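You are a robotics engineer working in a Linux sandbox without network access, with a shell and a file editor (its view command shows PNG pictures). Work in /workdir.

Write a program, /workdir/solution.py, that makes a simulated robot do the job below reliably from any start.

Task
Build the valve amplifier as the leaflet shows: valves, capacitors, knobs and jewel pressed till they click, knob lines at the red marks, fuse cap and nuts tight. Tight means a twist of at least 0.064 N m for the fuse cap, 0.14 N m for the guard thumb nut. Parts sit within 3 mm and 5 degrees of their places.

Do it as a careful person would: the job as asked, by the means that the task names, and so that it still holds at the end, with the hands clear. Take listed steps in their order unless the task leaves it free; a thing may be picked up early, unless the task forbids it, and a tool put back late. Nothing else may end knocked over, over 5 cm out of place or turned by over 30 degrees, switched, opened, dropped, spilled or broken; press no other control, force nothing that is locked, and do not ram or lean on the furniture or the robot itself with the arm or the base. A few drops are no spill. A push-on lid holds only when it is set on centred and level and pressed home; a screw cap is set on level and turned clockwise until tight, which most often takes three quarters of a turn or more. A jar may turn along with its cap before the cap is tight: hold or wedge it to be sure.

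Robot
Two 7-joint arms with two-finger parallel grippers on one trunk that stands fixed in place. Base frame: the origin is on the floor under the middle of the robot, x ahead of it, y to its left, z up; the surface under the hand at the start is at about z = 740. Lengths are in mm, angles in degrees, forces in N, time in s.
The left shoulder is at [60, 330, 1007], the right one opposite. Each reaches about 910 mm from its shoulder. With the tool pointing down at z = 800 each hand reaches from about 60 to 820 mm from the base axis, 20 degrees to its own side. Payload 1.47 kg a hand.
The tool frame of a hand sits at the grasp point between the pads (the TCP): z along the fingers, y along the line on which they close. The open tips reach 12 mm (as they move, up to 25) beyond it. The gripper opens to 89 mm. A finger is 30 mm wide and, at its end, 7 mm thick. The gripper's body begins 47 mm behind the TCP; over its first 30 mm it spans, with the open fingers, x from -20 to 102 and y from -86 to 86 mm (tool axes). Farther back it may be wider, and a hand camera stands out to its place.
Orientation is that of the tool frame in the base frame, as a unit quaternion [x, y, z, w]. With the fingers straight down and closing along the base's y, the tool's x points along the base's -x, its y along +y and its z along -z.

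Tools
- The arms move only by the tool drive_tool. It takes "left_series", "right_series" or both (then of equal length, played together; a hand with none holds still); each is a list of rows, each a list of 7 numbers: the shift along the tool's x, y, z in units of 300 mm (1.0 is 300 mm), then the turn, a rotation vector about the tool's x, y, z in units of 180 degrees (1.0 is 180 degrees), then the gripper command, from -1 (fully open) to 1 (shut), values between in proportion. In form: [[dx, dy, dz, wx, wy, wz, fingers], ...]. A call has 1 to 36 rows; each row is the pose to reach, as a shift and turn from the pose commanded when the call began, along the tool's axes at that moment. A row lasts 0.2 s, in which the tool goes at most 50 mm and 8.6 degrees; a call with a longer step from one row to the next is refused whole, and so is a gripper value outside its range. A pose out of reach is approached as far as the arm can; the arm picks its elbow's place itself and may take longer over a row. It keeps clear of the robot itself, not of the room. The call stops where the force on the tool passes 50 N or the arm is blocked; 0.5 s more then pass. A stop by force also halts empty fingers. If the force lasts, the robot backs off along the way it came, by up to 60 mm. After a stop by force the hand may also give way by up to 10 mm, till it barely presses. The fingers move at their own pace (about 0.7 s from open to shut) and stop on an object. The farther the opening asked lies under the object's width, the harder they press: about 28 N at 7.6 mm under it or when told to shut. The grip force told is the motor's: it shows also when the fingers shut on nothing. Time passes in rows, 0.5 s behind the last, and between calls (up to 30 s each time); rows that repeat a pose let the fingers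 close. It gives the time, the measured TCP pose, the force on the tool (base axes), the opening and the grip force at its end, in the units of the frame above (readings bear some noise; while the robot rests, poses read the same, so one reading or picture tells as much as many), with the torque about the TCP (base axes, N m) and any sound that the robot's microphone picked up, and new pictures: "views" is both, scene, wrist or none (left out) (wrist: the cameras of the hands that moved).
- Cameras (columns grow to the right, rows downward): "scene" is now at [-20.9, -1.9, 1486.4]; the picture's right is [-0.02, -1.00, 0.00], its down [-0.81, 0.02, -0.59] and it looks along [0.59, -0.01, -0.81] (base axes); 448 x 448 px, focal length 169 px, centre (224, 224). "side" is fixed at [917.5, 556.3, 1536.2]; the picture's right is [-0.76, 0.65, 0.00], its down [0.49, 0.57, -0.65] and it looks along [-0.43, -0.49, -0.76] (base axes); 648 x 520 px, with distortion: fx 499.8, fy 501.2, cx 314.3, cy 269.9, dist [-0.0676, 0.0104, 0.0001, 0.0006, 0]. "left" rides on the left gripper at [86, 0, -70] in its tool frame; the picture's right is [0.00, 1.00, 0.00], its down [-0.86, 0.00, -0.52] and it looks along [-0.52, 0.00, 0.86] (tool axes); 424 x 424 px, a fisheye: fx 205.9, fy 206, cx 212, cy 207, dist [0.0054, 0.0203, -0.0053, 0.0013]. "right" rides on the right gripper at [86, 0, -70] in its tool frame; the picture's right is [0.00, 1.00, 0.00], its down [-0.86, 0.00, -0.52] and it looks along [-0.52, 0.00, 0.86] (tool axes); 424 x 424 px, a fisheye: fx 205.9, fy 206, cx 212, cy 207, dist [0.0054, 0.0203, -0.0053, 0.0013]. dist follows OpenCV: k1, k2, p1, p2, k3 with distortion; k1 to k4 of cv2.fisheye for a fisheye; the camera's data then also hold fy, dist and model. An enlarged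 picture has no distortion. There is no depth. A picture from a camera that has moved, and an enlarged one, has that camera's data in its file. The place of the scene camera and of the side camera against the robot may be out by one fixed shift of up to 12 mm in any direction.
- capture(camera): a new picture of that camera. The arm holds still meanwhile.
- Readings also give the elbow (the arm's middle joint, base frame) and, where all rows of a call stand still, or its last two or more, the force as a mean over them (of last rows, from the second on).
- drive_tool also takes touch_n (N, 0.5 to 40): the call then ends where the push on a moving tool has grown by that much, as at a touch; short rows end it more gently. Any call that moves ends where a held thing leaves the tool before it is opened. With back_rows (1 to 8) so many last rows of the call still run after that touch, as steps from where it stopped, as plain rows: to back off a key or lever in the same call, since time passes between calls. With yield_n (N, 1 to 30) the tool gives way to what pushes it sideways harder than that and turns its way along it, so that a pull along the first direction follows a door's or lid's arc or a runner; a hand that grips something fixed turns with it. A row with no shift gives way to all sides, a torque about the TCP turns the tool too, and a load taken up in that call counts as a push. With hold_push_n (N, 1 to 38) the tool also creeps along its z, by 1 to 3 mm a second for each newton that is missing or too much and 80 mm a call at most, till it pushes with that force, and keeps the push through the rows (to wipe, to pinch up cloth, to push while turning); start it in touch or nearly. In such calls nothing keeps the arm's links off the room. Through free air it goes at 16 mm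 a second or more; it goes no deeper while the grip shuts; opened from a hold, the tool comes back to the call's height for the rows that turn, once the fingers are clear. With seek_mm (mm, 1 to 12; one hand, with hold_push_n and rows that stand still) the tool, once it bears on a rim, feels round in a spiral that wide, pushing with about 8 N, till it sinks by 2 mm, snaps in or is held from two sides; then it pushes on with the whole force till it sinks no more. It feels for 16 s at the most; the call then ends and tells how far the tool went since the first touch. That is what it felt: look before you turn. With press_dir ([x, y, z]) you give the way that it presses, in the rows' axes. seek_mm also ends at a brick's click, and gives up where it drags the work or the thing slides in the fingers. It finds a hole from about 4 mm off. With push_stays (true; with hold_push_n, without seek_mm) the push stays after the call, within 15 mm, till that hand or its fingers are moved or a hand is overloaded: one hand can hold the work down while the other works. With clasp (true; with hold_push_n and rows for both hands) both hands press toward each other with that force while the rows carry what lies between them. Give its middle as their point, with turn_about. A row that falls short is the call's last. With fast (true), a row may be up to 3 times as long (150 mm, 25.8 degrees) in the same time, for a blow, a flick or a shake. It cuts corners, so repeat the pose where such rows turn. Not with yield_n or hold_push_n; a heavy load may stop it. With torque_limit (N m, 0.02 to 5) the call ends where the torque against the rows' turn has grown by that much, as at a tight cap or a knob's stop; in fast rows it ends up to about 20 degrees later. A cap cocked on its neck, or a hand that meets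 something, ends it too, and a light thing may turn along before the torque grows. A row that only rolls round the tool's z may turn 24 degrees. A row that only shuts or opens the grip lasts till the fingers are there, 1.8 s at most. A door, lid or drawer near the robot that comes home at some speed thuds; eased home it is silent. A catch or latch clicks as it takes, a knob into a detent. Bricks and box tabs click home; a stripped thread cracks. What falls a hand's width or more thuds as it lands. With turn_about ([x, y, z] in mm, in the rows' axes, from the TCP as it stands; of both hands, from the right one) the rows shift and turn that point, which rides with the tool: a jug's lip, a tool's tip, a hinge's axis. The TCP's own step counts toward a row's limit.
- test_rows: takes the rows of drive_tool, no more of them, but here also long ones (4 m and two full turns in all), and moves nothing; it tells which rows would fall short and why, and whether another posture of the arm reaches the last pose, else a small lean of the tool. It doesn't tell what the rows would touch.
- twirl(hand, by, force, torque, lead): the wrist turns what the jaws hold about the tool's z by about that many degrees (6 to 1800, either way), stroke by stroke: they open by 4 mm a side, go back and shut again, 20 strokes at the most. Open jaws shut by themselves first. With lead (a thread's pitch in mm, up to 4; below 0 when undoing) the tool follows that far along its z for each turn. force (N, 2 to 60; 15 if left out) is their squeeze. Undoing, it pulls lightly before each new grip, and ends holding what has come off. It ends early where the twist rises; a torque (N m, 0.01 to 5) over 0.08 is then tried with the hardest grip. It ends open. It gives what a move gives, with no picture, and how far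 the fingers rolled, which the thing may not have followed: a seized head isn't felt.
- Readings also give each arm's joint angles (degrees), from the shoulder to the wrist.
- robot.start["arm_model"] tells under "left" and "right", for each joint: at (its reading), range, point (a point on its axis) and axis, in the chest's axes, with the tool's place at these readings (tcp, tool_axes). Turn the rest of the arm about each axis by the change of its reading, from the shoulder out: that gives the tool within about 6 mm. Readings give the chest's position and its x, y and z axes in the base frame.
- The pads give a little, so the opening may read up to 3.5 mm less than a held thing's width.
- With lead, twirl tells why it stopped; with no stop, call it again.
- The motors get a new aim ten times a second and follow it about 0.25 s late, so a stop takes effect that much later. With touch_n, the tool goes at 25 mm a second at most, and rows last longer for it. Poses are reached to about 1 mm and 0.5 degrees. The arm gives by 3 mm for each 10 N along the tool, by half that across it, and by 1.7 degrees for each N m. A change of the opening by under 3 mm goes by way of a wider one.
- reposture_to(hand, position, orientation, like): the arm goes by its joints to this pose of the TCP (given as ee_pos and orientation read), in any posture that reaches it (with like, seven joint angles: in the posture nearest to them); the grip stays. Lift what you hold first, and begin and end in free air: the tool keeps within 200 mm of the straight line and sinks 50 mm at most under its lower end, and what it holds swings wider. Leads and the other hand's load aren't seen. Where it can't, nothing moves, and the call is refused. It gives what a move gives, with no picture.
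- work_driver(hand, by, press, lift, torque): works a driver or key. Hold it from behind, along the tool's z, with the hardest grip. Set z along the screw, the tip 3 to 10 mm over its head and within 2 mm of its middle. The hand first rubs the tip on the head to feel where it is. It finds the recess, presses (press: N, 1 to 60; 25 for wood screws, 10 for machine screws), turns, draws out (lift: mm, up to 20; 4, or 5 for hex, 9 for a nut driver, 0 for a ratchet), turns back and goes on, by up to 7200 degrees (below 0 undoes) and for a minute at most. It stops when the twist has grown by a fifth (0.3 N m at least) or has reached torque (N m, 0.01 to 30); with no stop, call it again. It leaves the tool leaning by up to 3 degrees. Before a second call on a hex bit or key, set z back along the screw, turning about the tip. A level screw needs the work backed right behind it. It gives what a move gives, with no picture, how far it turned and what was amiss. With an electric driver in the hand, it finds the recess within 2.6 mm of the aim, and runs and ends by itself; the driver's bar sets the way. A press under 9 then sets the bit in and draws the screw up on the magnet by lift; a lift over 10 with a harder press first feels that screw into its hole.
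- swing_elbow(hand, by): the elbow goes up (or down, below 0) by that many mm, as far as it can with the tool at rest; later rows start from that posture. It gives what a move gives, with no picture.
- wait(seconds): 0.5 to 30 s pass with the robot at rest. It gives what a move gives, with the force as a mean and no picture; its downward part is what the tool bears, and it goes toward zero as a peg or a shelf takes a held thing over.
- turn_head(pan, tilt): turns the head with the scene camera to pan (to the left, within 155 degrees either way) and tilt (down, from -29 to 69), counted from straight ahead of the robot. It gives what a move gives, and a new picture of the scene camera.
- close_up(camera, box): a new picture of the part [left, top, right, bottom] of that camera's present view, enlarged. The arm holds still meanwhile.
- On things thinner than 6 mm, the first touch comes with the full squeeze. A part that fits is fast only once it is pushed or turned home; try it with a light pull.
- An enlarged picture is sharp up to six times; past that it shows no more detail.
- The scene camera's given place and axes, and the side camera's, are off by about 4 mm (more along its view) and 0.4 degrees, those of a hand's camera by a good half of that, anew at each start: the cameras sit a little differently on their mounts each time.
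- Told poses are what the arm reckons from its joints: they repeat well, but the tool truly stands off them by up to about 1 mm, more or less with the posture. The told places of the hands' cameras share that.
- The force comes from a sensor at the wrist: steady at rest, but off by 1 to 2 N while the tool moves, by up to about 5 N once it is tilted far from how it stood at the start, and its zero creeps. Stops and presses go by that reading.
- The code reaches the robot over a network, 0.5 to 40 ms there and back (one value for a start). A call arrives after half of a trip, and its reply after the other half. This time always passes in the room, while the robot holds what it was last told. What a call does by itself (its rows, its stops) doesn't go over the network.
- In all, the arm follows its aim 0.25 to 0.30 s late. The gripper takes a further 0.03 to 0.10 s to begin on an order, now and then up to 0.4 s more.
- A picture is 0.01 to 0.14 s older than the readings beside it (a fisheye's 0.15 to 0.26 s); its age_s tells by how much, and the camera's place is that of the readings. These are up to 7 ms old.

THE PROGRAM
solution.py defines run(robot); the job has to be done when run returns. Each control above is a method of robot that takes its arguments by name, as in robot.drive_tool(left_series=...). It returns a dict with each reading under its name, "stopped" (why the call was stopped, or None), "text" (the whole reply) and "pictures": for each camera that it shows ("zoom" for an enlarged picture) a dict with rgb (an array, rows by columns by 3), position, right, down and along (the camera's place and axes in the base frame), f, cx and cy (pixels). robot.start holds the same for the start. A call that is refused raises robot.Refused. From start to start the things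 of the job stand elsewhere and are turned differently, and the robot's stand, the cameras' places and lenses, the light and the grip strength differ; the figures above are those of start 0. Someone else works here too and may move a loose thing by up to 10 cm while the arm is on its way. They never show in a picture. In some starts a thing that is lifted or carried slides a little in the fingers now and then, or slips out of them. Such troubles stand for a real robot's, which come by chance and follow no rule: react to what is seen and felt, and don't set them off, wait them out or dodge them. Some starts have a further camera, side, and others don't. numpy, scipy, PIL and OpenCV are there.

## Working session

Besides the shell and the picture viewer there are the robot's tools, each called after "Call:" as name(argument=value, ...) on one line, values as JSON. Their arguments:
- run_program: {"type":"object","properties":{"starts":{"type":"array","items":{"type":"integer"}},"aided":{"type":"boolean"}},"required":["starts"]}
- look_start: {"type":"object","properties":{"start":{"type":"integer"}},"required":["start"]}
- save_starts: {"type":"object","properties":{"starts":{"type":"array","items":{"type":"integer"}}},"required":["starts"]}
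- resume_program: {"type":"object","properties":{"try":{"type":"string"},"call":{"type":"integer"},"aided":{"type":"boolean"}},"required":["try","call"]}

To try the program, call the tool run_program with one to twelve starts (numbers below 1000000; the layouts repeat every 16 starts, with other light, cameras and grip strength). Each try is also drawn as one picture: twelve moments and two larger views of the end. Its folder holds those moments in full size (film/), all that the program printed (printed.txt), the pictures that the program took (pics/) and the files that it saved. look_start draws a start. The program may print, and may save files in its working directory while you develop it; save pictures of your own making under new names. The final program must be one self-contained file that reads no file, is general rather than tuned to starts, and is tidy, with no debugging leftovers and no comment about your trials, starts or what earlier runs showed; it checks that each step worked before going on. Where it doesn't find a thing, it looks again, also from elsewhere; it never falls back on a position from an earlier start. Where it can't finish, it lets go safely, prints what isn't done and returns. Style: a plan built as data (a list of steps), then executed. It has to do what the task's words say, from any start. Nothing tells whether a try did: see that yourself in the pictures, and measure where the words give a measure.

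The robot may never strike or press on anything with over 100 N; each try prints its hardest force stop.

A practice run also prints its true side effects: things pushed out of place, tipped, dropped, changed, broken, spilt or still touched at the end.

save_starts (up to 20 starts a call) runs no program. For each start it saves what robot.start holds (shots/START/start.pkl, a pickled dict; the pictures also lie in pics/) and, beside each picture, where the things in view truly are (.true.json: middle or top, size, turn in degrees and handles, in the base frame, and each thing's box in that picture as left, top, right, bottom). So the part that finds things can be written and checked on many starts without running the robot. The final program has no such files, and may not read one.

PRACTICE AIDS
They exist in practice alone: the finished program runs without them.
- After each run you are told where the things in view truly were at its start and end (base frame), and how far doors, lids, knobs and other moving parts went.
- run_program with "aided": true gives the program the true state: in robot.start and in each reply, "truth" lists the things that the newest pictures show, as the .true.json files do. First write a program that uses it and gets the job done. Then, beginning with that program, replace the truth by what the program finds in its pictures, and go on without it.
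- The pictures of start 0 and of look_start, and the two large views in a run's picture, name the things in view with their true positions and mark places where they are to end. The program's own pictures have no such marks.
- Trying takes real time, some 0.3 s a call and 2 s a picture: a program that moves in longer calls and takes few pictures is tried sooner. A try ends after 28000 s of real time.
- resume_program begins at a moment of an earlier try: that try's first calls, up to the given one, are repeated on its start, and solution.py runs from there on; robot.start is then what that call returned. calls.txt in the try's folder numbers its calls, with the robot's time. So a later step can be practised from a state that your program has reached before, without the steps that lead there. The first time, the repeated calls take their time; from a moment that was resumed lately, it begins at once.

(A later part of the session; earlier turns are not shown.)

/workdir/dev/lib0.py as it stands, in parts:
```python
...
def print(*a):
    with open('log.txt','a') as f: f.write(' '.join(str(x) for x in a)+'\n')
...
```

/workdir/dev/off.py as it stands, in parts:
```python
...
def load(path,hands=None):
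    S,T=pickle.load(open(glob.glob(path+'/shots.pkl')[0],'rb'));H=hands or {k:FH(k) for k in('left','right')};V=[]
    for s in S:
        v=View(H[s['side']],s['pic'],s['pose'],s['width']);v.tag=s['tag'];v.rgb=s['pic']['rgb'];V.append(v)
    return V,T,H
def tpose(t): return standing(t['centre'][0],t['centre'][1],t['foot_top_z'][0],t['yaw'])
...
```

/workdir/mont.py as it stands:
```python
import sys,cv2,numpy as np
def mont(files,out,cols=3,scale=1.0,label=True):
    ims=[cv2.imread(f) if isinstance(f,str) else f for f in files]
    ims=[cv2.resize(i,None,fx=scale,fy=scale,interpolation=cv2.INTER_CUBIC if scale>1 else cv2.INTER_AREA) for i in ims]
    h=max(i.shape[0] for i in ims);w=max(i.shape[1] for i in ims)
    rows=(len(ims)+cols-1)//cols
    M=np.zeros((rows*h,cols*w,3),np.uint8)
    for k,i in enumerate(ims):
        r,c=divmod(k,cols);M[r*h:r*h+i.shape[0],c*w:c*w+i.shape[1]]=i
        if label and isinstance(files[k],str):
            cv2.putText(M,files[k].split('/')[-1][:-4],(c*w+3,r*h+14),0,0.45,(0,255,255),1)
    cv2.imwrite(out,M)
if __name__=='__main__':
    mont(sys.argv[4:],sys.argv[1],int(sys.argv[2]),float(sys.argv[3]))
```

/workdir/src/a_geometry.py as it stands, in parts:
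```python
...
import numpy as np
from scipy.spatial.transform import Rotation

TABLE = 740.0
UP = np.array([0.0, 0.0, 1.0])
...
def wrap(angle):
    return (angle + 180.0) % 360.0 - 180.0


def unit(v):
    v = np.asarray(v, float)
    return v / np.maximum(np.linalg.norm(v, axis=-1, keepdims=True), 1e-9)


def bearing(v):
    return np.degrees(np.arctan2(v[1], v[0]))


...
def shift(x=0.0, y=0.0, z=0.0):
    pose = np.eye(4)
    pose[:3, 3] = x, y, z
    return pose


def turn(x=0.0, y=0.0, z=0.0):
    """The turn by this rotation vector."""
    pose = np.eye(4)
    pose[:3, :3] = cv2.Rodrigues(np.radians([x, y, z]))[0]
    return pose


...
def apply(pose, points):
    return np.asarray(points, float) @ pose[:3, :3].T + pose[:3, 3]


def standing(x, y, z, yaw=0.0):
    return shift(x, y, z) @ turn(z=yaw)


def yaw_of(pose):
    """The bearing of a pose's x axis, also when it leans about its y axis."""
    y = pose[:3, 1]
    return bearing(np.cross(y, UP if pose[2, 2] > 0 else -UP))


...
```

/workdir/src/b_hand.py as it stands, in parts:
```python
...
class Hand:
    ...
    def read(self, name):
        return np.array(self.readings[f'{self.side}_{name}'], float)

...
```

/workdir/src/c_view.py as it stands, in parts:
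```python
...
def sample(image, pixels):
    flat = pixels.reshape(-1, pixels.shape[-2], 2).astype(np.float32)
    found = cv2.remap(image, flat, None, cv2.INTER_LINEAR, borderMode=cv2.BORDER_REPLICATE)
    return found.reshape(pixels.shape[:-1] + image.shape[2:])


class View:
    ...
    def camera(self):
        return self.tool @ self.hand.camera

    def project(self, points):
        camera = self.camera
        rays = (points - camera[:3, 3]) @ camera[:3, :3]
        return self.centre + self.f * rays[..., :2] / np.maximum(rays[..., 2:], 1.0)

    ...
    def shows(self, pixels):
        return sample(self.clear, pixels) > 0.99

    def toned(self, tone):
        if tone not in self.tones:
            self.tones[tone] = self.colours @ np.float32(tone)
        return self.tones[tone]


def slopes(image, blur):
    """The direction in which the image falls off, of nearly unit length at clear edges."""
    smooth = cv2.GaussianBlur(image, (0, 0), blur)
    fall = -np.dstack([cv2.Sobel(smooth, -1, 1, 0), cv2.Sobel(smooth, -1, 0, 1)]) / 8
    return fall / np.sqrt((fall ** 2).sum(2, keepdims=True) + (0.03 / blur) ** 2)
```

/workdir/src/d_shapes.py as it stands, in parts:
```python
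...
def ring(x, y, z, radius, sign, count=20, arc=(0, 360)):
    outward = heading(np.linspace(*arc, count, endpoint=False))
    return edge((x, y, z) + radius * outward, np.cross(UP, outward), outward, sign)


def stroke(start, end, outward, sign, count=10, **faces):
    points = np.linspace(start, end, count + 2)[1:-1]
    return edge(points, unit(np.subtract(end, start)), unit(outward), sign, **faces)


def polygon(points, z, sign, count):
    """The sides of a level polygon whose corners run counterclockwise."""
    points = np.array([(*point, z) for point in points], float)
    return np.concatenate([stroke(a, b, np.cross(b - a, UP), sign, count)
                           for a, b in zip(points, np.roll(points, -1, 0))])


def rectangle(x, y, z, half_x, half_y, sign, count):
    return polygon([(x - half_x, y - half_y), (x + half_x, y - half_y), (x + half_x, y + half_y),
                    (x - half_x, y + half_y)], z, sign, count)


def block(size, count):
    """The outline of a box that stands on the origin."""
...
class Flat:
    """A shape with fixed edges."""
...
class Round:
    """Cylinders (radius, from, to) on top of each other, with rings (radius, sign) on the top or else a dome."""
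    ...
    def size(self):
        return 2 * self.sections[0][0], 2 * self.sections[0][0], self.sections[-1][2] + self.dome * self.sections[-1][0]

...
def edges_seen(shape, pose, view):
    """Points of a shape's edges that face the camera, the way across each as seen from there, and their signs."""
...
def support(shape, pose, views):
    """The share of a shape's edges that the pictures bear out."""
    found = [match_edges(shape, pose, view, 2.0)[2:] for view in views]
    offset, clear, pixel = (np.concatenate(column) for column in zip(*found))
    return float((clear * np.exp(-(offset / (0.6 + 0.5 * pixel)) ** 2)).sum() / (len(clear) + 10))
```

View /workdir/v/a.png

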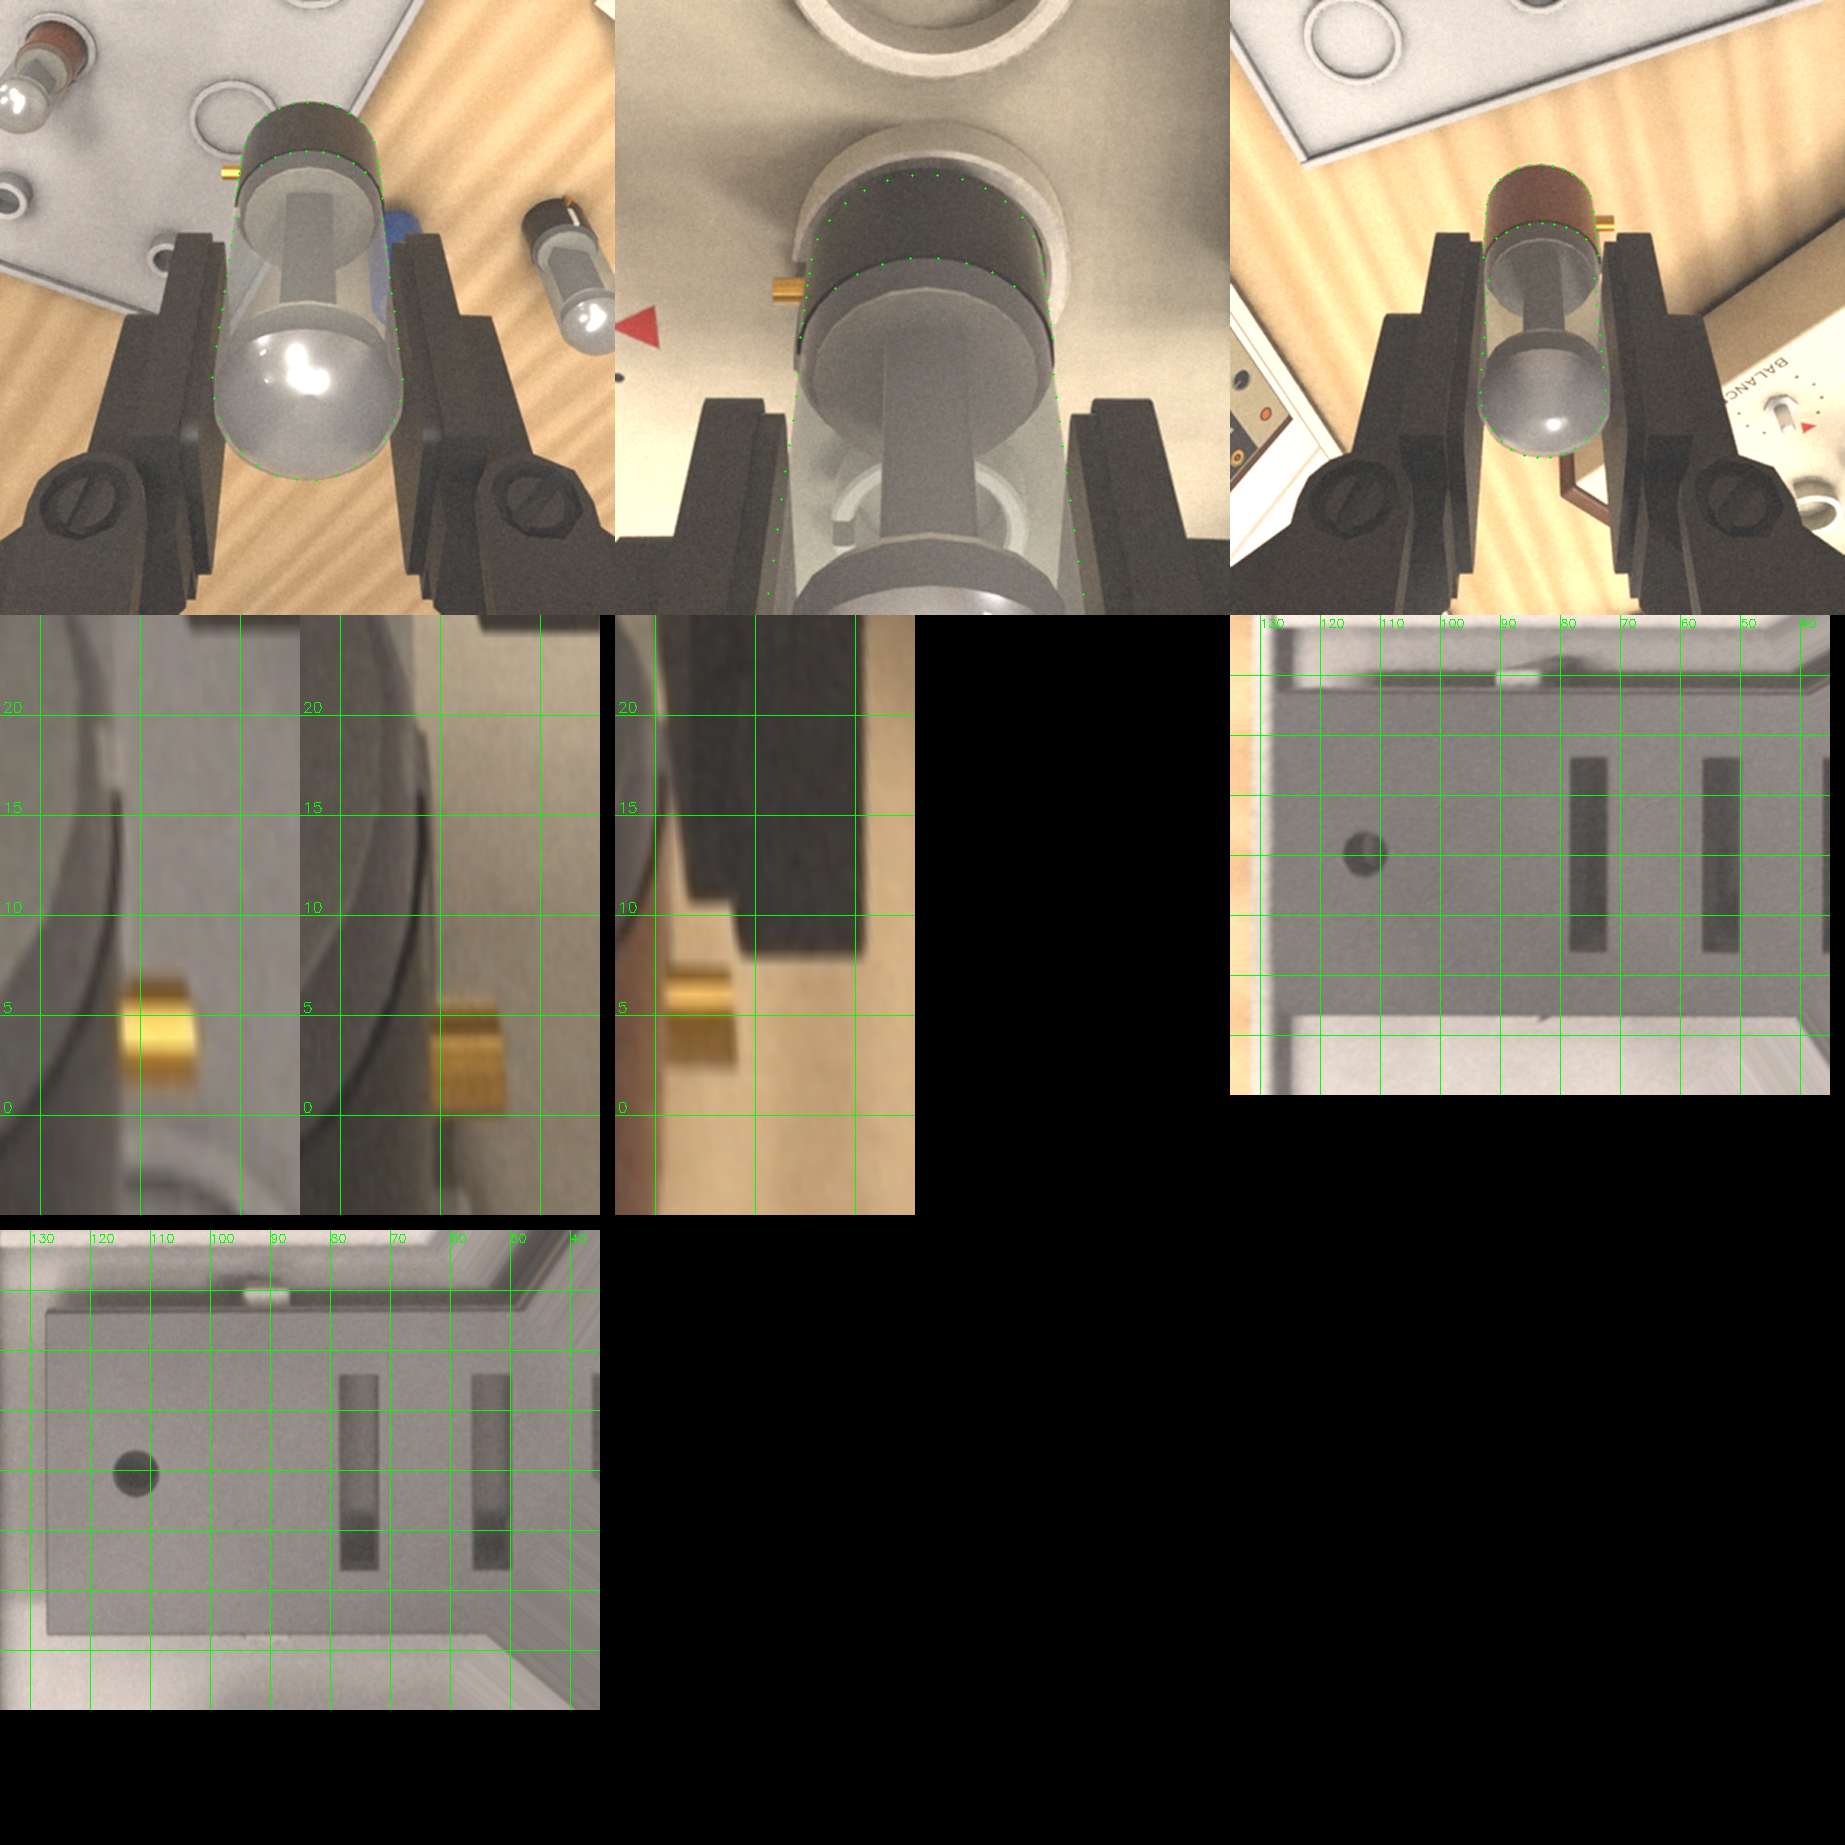

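```bash
cd /workdir && cat > src/e_things.py <<'E'
# ---------------------------------------------------------------- the amplifier and its parts

DECK = 49.0
TRAY_FLOOR, TRAY_RIM = 6.0, 13.0


def chassis_lines():
    lines = [rectangle(0, 60, 93.6, 32.4, 25.4, 0, 10), ring(100, -70, 68.6, 7, -1, 12),
             ring(100, -70, 69, 3.9, -1, 8), ring(-100, -70, 55.4, 3.85, 1, 8)]
    for s in (-1, 1):
        lines += [ring(78 * s, 60, 58.5, 14.1, -1), ring(78 * s, 60, 59.2, 5.7, 0, 10),
                  ring(112 * s, -12, 150.7, 2, 0, 8), ring(35 * s, -70, 62.3, 2.25, 0, 8),
                  polygon([(35 * s - 3.5, -49), (35 * s, -55.5), (35 * s + 3.5, -49)], 50, -1, 4),
                  stroke((129.8 * s, -90, DECK), (129.8 * s, 90, DECK), (s, 0, 0), 1, 30),
                  stroke((-125, 94.9 * s, 48.6), (125, 94.9 * s, 48.6), (0, s, 0), 0, 20)]
        for x, outer, inner in ((22, 17.35, 14.5), (64, 13.85, 11.0)):
            lines += [ring(x * s, -12, 58, outer, 1, 20, (-70, 250)), ring(x * s, -12, 58, inner, -1, 20, (-70, 250))]
    return np.concatenate(lines)


def plate_lines():
    slots = [rectangle(x, 0, 4, 3, 16, 1, 3) for x in np.linspace(-75, 75, 8)]
    return np.concatenate([block((254, 54, 4), 30), ring(-112, 0, 4, 3.8, 1, 12), ring(112, 0, 4, 3.8, 1, 12), *slots])


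def stripe(start, end, width, shown):
    """The two long edges of a mark that lies in a part's plane y = 0."""
    return np.concatenate([stroke(np.add(start, side * width / 2), np.add(end, side * width / 2), side, 1, 5,
                                  shown=shown) for side in np.array([(0, 1, 0), (0, -1, 0)])])


def valve_key(radius):
    return (Flat(YELLOW, (0, 0, 0), stripe((radius + 0.5, 0, 5), (radius + 4, 0, 5), 2.6, (1, 0, 0.15))),
            Flat(BRIGHT, (0, 0, 0), stripe((radius, 0, 9), (radius, 0, 19), 2, (1, 0, -0.1))))


@dataclass(eq=False)
class Kind:
    """A kind of part. Marks lie toward its x axis."""
    name: str
    shape: object
    marks: tuple = ()
    plug: object = None


CHASSIS = Flat(BRIGHT, (280, 190, DECK), chassis_lines())
TRAYS = [Flat(BLUE, (x, y, TRAY_RIM), block((x, y, TRAY_RIM), 40)) for x, y in ((280, 240), (230, 230))]

CAPACITOR = Kind('capacitor', Round(BLUE, ((12.4, 9.2, 55),), ((9.1, -1),)), plug=Round(BRIGHT, ((4.5, 0, 8),), sign=0))
COVER = Kind('transformer cover', Flat(RED, (72, 58, 50), block((71.4, 57.4, 49.6), 12)))
LARGE_VALVE = Kind('large valve', Round(DARK, ((14, 0.2, 19.3), (13.5, 19.3, 58.3)), dome=True), valve_key(14))
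SMALL_VALVE = Kind('small valve', Round(DARK, ((10.5, 0.2, 19.3), (10, 19.3, 44.8)), dome=True), valve_key(10.5))
FUSE = Kind('fuse', Round(BRIGHT, ((3, 0, 32),), ((3, 1),), sign=0))
FUSE_CAP = Kind('fuse cap', Round(DARK, ((10.5, 0.6, 21.9),)))
JEWEL = Kind('jewel', Round(RED, ((8, 0.6, 13.7),)))
KNOB = Kind('knob', Round(DARK, ((13, 0.6, 17.8),)), (Flat(BRIGHT, (0, 0, 0), stripe((2, 0, 18), (12, 0, 18), 1.6, UP)),))
SLEEVE = Kind('sleeve', Round(BRIGHT, ((8, 0.4, 84.9),), ((7.8, 1), (3.6, -1)), sign=0))
PLATE = Kind('guard plate', Flat(DARK, (254, 54, 4), plate_lines()))
NUT = Kind('thumb nut', Round(YELLOW, ((9.9, 5, 14),), ((3.4, -1),)))


E
cat > src/f_search.py <<'E'
# ---------------------------------------------------------------- searching the pictures

CELL = 3.0
GRID = np.stack(np.meshgrid(np.arange(180, 1100, CELL), np.arange(-720, 720, CELL), [TABLE], indexing='ij'), -1)[:, :, 0]


def lying(shape, middle, direction):
    """The pose of a round part on its side, the top toward this bearing."""
    return standing(*middle, direction) @ turn(y=90) @ shift(z=-shape.size[2] / 2)


def from_above(view, image, height):
    """An image of this view laid on a level plane over the table, and where it shows that plane."""
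    pixels = view.project(GRID + height * UP)
    return sample(image, pixels), view.shows(pixels)


def search_flat(shape, views, floor, count=3):
    """The likeliest poses of a shape with a flat top, by its edges on that top."""
    height, field, seen = shape.size[2], 0.0, 1.0
    for view in views:
        image, shown = from_above(view, cv2.GaussianBlur(view.toned(shape.tone), (0, 0), 1.5), floor + height)
        field, seen = field + slopes(image, 0.8) * shown[..., None], seen + shown
    field = np.float32(field / seen[..., None])
    points, _, outward, shown, _, signs = shape.lines.transpose(1, 0, 2)
    keep = (shown[:, 2] > 0) & (abs(points[:, 2] - height) < 12)
    half, found = int(np.hypot(*shape.size[:2]) / 2 / CELL) + 2, []
    for yaw in range(0, 360, 3):
        kernel = np.zeros((2 * half + 1, 2 * half + 1, 2), np.float32)
        cells = np.rint(apply(turn(z=yaw), points[keep])[:, :2] / CELL).astype(int) + half
        np.add.at(kernel, tuple(cells.T), apply(turn(z=yaw), outward * signs)[keep, 1::-1])
        scores = cv2.matchTemplate(field, kernel, cv2.TM_CCORR)
        best = np.unravel_index(scores.argmax(), scores.shape)
        found.append((scores[best], standing(*GRID[half:, half:][best][:2], TABLE + floor, yaw)))
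    poses = []
    for _, pose in sorted(found, key=lambda entry: -entry[0]):
        if all(np.linalg.norm(pose[:3, 3] - other[:3, 3]) > 15 or pose[:3, 0] @ other[:3, 0] < 0.9 for other in poses):
            poses.append(pose)
    return poses[:count]


def standing_out(tone, views, height):
    """By how much this tone stands out from its surroundings at this height, in all views alike."""
    least = np.full(GRID.shape[:2], np.inf)
    for view in views:
        image = view.toned(tone)
        around = cv2.resize(median_filter(image[::12, ::12], 9), image.shape[::-1])
        excess, shown = from_above(view, cv2.dilate(image - around, np.ones((5, 5))), height)
        least[shown] = np.minimum(least, excess)[shown]
    return np.where(np.isfinite(least), least, 0.0)


def agreement(shape, pose, shifts, views, fields):
    """How well the pictures' edges agree with the shape's, for each of these shifts of the pose."""
    total, count = 0.0, 12.0
    for view in views:
        if not view.shows(view.project(apply(pose, UP * shape.size[2] * np.array([[0], [1]])))).any():
            continue
        points, across, signs = edges_seen(shape, pose, view)
        ways = unit(view.project(points + across) - view.project(points)) * signs[:, None]
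        pixels = view.project(shifts[:, None] + points)
        shown = view.shows(pixels) & (signs != 0)
        total = total + ((sample(fields[view], pixels) * ways).sum(2) * shown).sum(1)
        count = count + shown.sum(1)
    return total / count + np.zeros(len(shifts))


def search_round(shape, views, floors, allowed, count):
    """The likeliest poses of a round part, upright and on its side."""
    radius, height = shape.size[0] / 2, shape.size[2]
    fields = {view: slopes(view.toned(shape.tone), 1.5 * view.f / (view.camera[2, 3] - TABLE)) for view in views}
    upright = (height - radius * shape.dome, [shift()], 0.0)
    on_side = (radius, [lying(shape, (0, 0, 0), direction) for direction in range(0, 360, 15)], radius)
    poses = []
    for probe, attitudes, lift in (upright, on_side)[:1 + bool(shape.sign and height > 40)]:
        cells = allowed & (standing_out(shape.tone, views, probe + TRAY_FLOOR / 2) > 0.1)
        places = GRID[cells] + (floors[cells] + lift)[:, None] * UP
        _, patches = np.unique(places[:, :2] // 45, axis=0, return_inverse=True)
        found = []
        for patch in np.unique(patches):
            group = places[patches == patch]
            middle = group.mean(0)
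            near = [view for view in views if view.shows(view.project(middle + height * np.array([0 * UP, UP]))).any()]
            for attitude in attitudes:
                scores = agreement(shape, shift(*middle) @ attitude, group - middle, near, fields)
                found.append((scores.max(), shift(*group[scores.argmax()]) @ attitude))
        best = []
        for score, pose in sorted(found, key=lambda entry: -entry[0])[:40]:
            if score > 0.2 and all(abs(apply(pose - other, [0 * UP, height * UP])).max() > 12 for other in best):
                best.append(pose)
        poses += best[:count]
    return poses


E
sed -i 's/^from scipy.spatial.transform import Rotation/from scipy.ndimage import median_filter\nfrom scipy.spatial.transform import Rotation/' src/a_geometry.py
cat > dev/t1.py <<'E'
exec(open('dev/off.py').read())
ims=[]
for n in range(16,32):
    V,T,H=load(f'runs/01[12]_start{n}');t=time.time()
    c=[fit(CHASSIS,p,V,(9,9,0,0,0,3),(8,6,4,3,2)) for p in search_flat(CHASSIS,V,0)];s=[support(CHASSIS,p,V) for p in c]
    p=fit(CHASSIS,c[np.argmax(s)],V,(9,9,0,0,0,3),(5,4,3,2,2),list(H.values()));tr=[t for t in T if 'chassis' in t['name']][0]
    o=f'{n} ch {np.array(s)} {support(CHASSIS,p,V):.2f} {p[:2,3]-tr["centre"][:2]} {wrap(yaw_of(p)-tr["yaw"]):.1f} t={time.time()-t:.1f}'
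    for sh,fl,nm in((TRAYS[0],0,None),(TRAYS[1],0,None),(PLATE.shape,15,'guard plate'),(COVER.shape,3,'transformer cover')):
        c=[fit(sh,p,V,(9,9,3 if nm else 0,0,0,3),(8,6,4,3,2)) for p in search_flat(sh,V,fl)];s=[support(sh,p,V) for p in c];p=c[np.argmax(s)]
        o+=f' | {max(s):.2f} '
        if nm: tr=[t for t in T if nm==t['name']][0];o+=f'{p[:3,3]-tpose(tr)[:3,3]} {(yaw_of(p)-tr["yaw"]+90)%180-90:.1f}'
        else:
            o+=f'{p[:2,3].round()}'
            if n<18:
                X,Y=np.meshgrid(np.arange(-150,150,.5),np.arange(130,-130,-.5));P=apply(p,np.dstack([X,Y,0*X+13]));U=[(v.shows(v.project(P)),sample(v.rgb,v.project(P))) for v in V]
                im=(sum(m[...,None]*i.astype(float) for m,i in U)/np.maximum(sum(m for m,i in U),1)[...,None]*1.3).clip(0,255).astype(np.uint8)[:,:,::-1].copy()
                cv2.rectangle(im,(300-sh.size[0],260-sh.size[1]),(300+sh.size[0],260+sh.size[1]),(0,255,0));ims.append(im)
    print(o)
mont(ims,'v/a.png',2)
E
python3 dev/t1.py
```

```text
16 ch [0.3  0.12 0.11] 0.82 [-0.2   2.31] 0.1 t=1.6 | 0.64 [620. 288.] | 0.54 [ 594. -333.] | 0.68 [-0.22  3.03  0.89] 0.1 | 0.67 [-0.3   5.21  0.26] 0.2
17 ch [0.27 0.15 0.14] 0.89 [-0.88 -0.84] 0.0 t=1.4 | 0.64 [569. 334.] | 0.61 [ 570. -296.] | 0.86 [-1.26 -0.49  1.04] 0.1 | 0.72 [-1.36 -0.85  2.44] 0.3
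18 ch [0.57 0.15 0.18] 0.85 [-2.24  0.66] -0.3 t=1.5 | 0.74 [668. 236.] | 0.72 [ 664. -380.] | 0.71 [-2.04  1.02  0.04] -0.1 | 0.53 [-2.47  0.98  2.  ] -0.4
19 ch [0.64 0.23 0.21] 0.88 [-1.27 -1.09] -0.3 t=1.5 | 0.65 [635. 201.] | 0.62 [ 619. -431.] | 0.70 [-1.26 -0.76  0.47] 0.4 | 0.55 [-1.44 -2.32 -0.41] 0.5
20 ch [0.38 0.13 0.16] 0.88 [ 2.6  -0.25] 0.5 t=1.5 | 0.67 [722. 286.] | 0.63 [ 724. -338.] | 0.85 [2.52 0.25 1.55] 0.1 | 0.50 [1.55 1.42 1.87] 0.4
21 ch [0.76 0.23 0.19] 0.89 [-0.08 -1.16] 0.4 t=1.4 | 0.59 [741. 236.] | 0.71 [ 710. -375.] | 0.84 [-0.31 -2.03  1.31] 0.3 | 0.52 [ 0.26 -0.54  1.48] -0.5
22 ch [0.53 0.12 0.15] 0.89 [0.21 0.67] 0.3 t=1.4 | 0.55 [620. 286.] | 0.55 [ 620. -330.] | 0.69 [0.21 0.79 0.36] -0.0 | 0.64 [0.24 2.64 2.23] 0.0
23 ch [0.26 0.18 0.15] 0.86 [-0.89  0.79] 0.2 t=1.5 | 0.71 [688. 287.] | 0.61 [ 684. -349.] | 0.76 [-0.89  1.33  0.6 ] -0.1 | 0.53 [-1.59  0.56  2.43] -0.3
24 ch [0.36 0.36 0.13] 0.90 [ 0.16 -1.06] -0.2 t=1.4 | 0.60 [620. 334.] | 0.58 [ 621. -282.] | 0.69 [-0.34 -0.87  0.65] 0.1 | 0.55 [0.18 0.25 0.97] 0.2
25 ch [0.41 0.14 0.08] 0.56 [-3.57 -2.16] 0.3 t=1.4 | 0.47 [567. 282.] | 0.55 [ 574. -327.] | 0.83 [-3.14 -2.67  0.46] -0.1 | 0.34 [ 1.01 -2.76  0.22] 0.1
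26 ch [0.47 0.23 0.21] 0.84 [-2.35 -2.04] -0.3 t=1.4 | 0.75 [672. 312.] | 0.58 [ 653. -349.] | 0.74 [-1.93 -1.33  0.36] -0.5 | 0.53 [-1.45 -1.83 -1.75] 0.2
27 ch [0.34 0.32 0.22] 0.89 [ 0.48 -1.33] -0.3 t=1.5 | 0.49 [769. 376.] | 0.59 [ 755. -216.] | 0.83 [ 0.29 -0.89  0.8 ] 0.1 | 0.57 [ 0.02 -1.5   2.98] -1.0
28 ch [0.67 0.25 0.14] 0.86 [ 0.22 -0.19] -0.4 t=1.4 | 0.73 [670. 335.] | 0.73 [ 651. -280.] | 0.74 [-0.02  0.37  1.06] 0.0 | 0.41 [ 0.18  0.48 -1.34] 0.0
29 ch [0.69 0.15 0.14] 0.86 [-1.6   2.11] -0.4 t=1.4 | 0.71 [674. 422.] | 0.63 [ 643. -247.] | 0.70 [-2.05  2.29  0.31] -0.1 | 0.47 [-1.02  0.86 -4.31] 0.1
30 ch [0.56 0.22 0.13] 0.88 [ 1.39 -2.82] -0.3 t=1.5 | 0.65 [687. 169.] | 0.71 [ 657. -407.] | 0.72 [ 1.14 -1.9   0.97] -0.1 | 0.49 [ 0.39 -2.59  2.47] -0.0
31 ch [0.67 0.17 0.24] 0.82 [2.84 1.31] 0.6 t=1.5 | 0.59 [573. 287.] | 0.57 [ 558. -319.] | 0.86 [2.72 1.98 1.55] 0.0 | 0.64 [ 1.76  2.09 -0.12] 0.1
```

View /workdir/v/a.png

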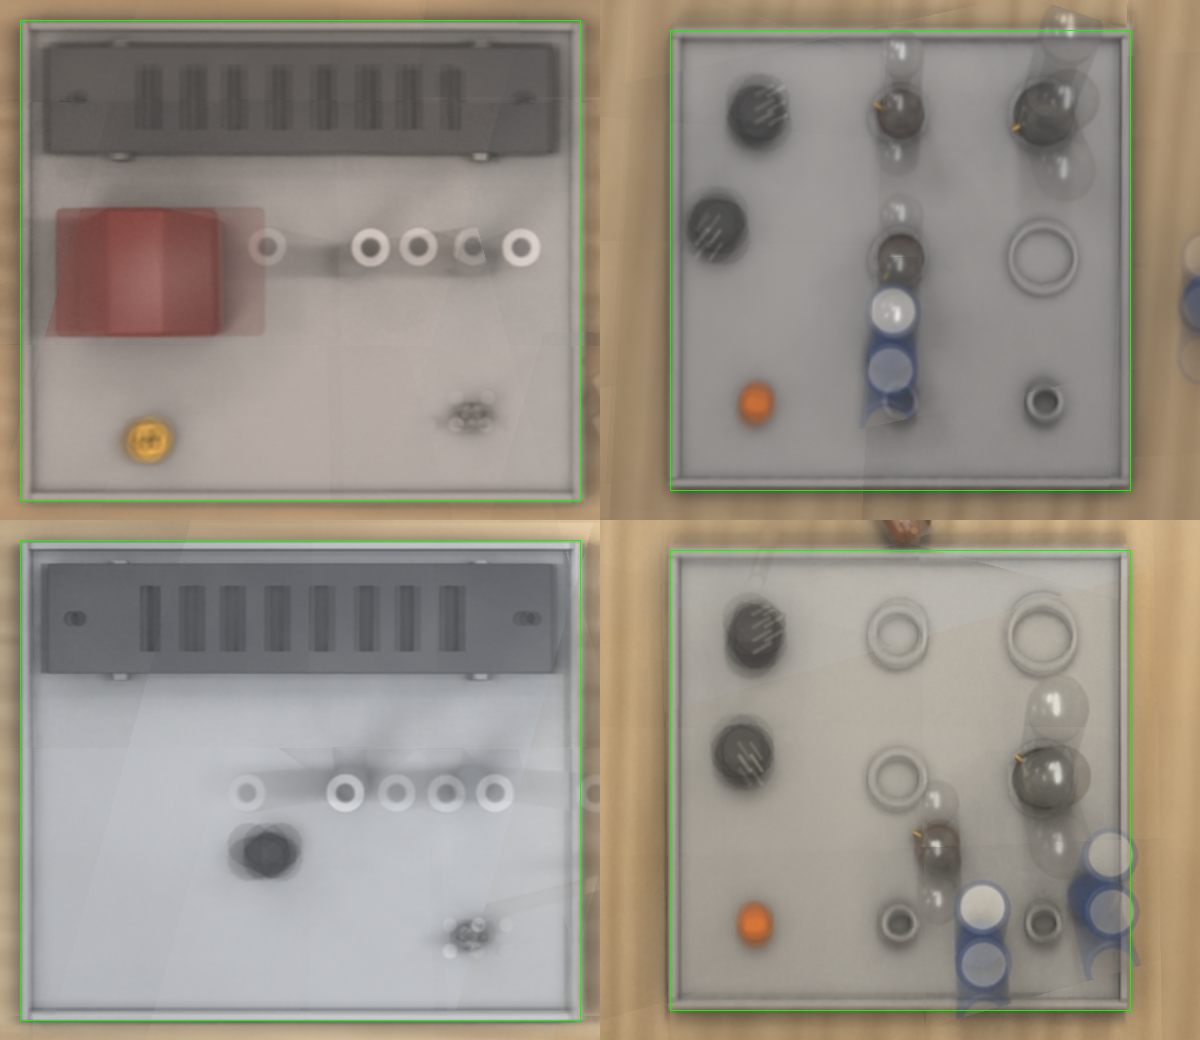

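```bash
cd /workdir; ls src dev runs | head -150; wc -l src/* dev/*
```

```text
dev:
ba.py
ba_views.pkl
debug.py
e1.py
e2.py
e3.py
e4.py
e5.py
e6.py
e7.py
e8.py
e9.py
lib0.py
load.py
meas.py
meas2.py
meas3.py
off.py
t1.py

runs:
002_start0
003_start0
004_start0
005_start0
006_start0
007_start0
008_start3
009_start17
009_start20
010_start27
011_start16
011_start17
011_start18
011_start19
011_start20
011_start21
011_start22
011_start23
012_start24
012_start25
012_start26
012_start27
012_start28
012_start29
012_start30
012_start31
013_start16
013_start28

src:
a_geometry.py
b_hand.py
c_view.py
d_shapes.py
e_things.py
f_search.py
      85 src/a_geometry.py
     143 src/b_hand.py
      60 src/c_view.py
     168 src/d_shapes.py
      61 src/e_things.py
      94 src/f_search.py
      81 dev/ba.py
     175 dev/ba_views.pkl
       5 dev/debug.py
      26 dev/e1.py
      28 dev/e2.py
      29 dev/e3.py
      30 dev/e4.py
      24 dev/e5.py
      11 dev/e6.py
      25 dev/e7.py
      32 dev/e8.py
      41 dev/e9.py
     111 dev/lib0.py
       6 dev/load.py
      34 dev/meas.py
      21 dev/meas2.py
      43 dev/meas3.py
      24 dev/off.py
      19 dev/t1.py
    1376 total
```

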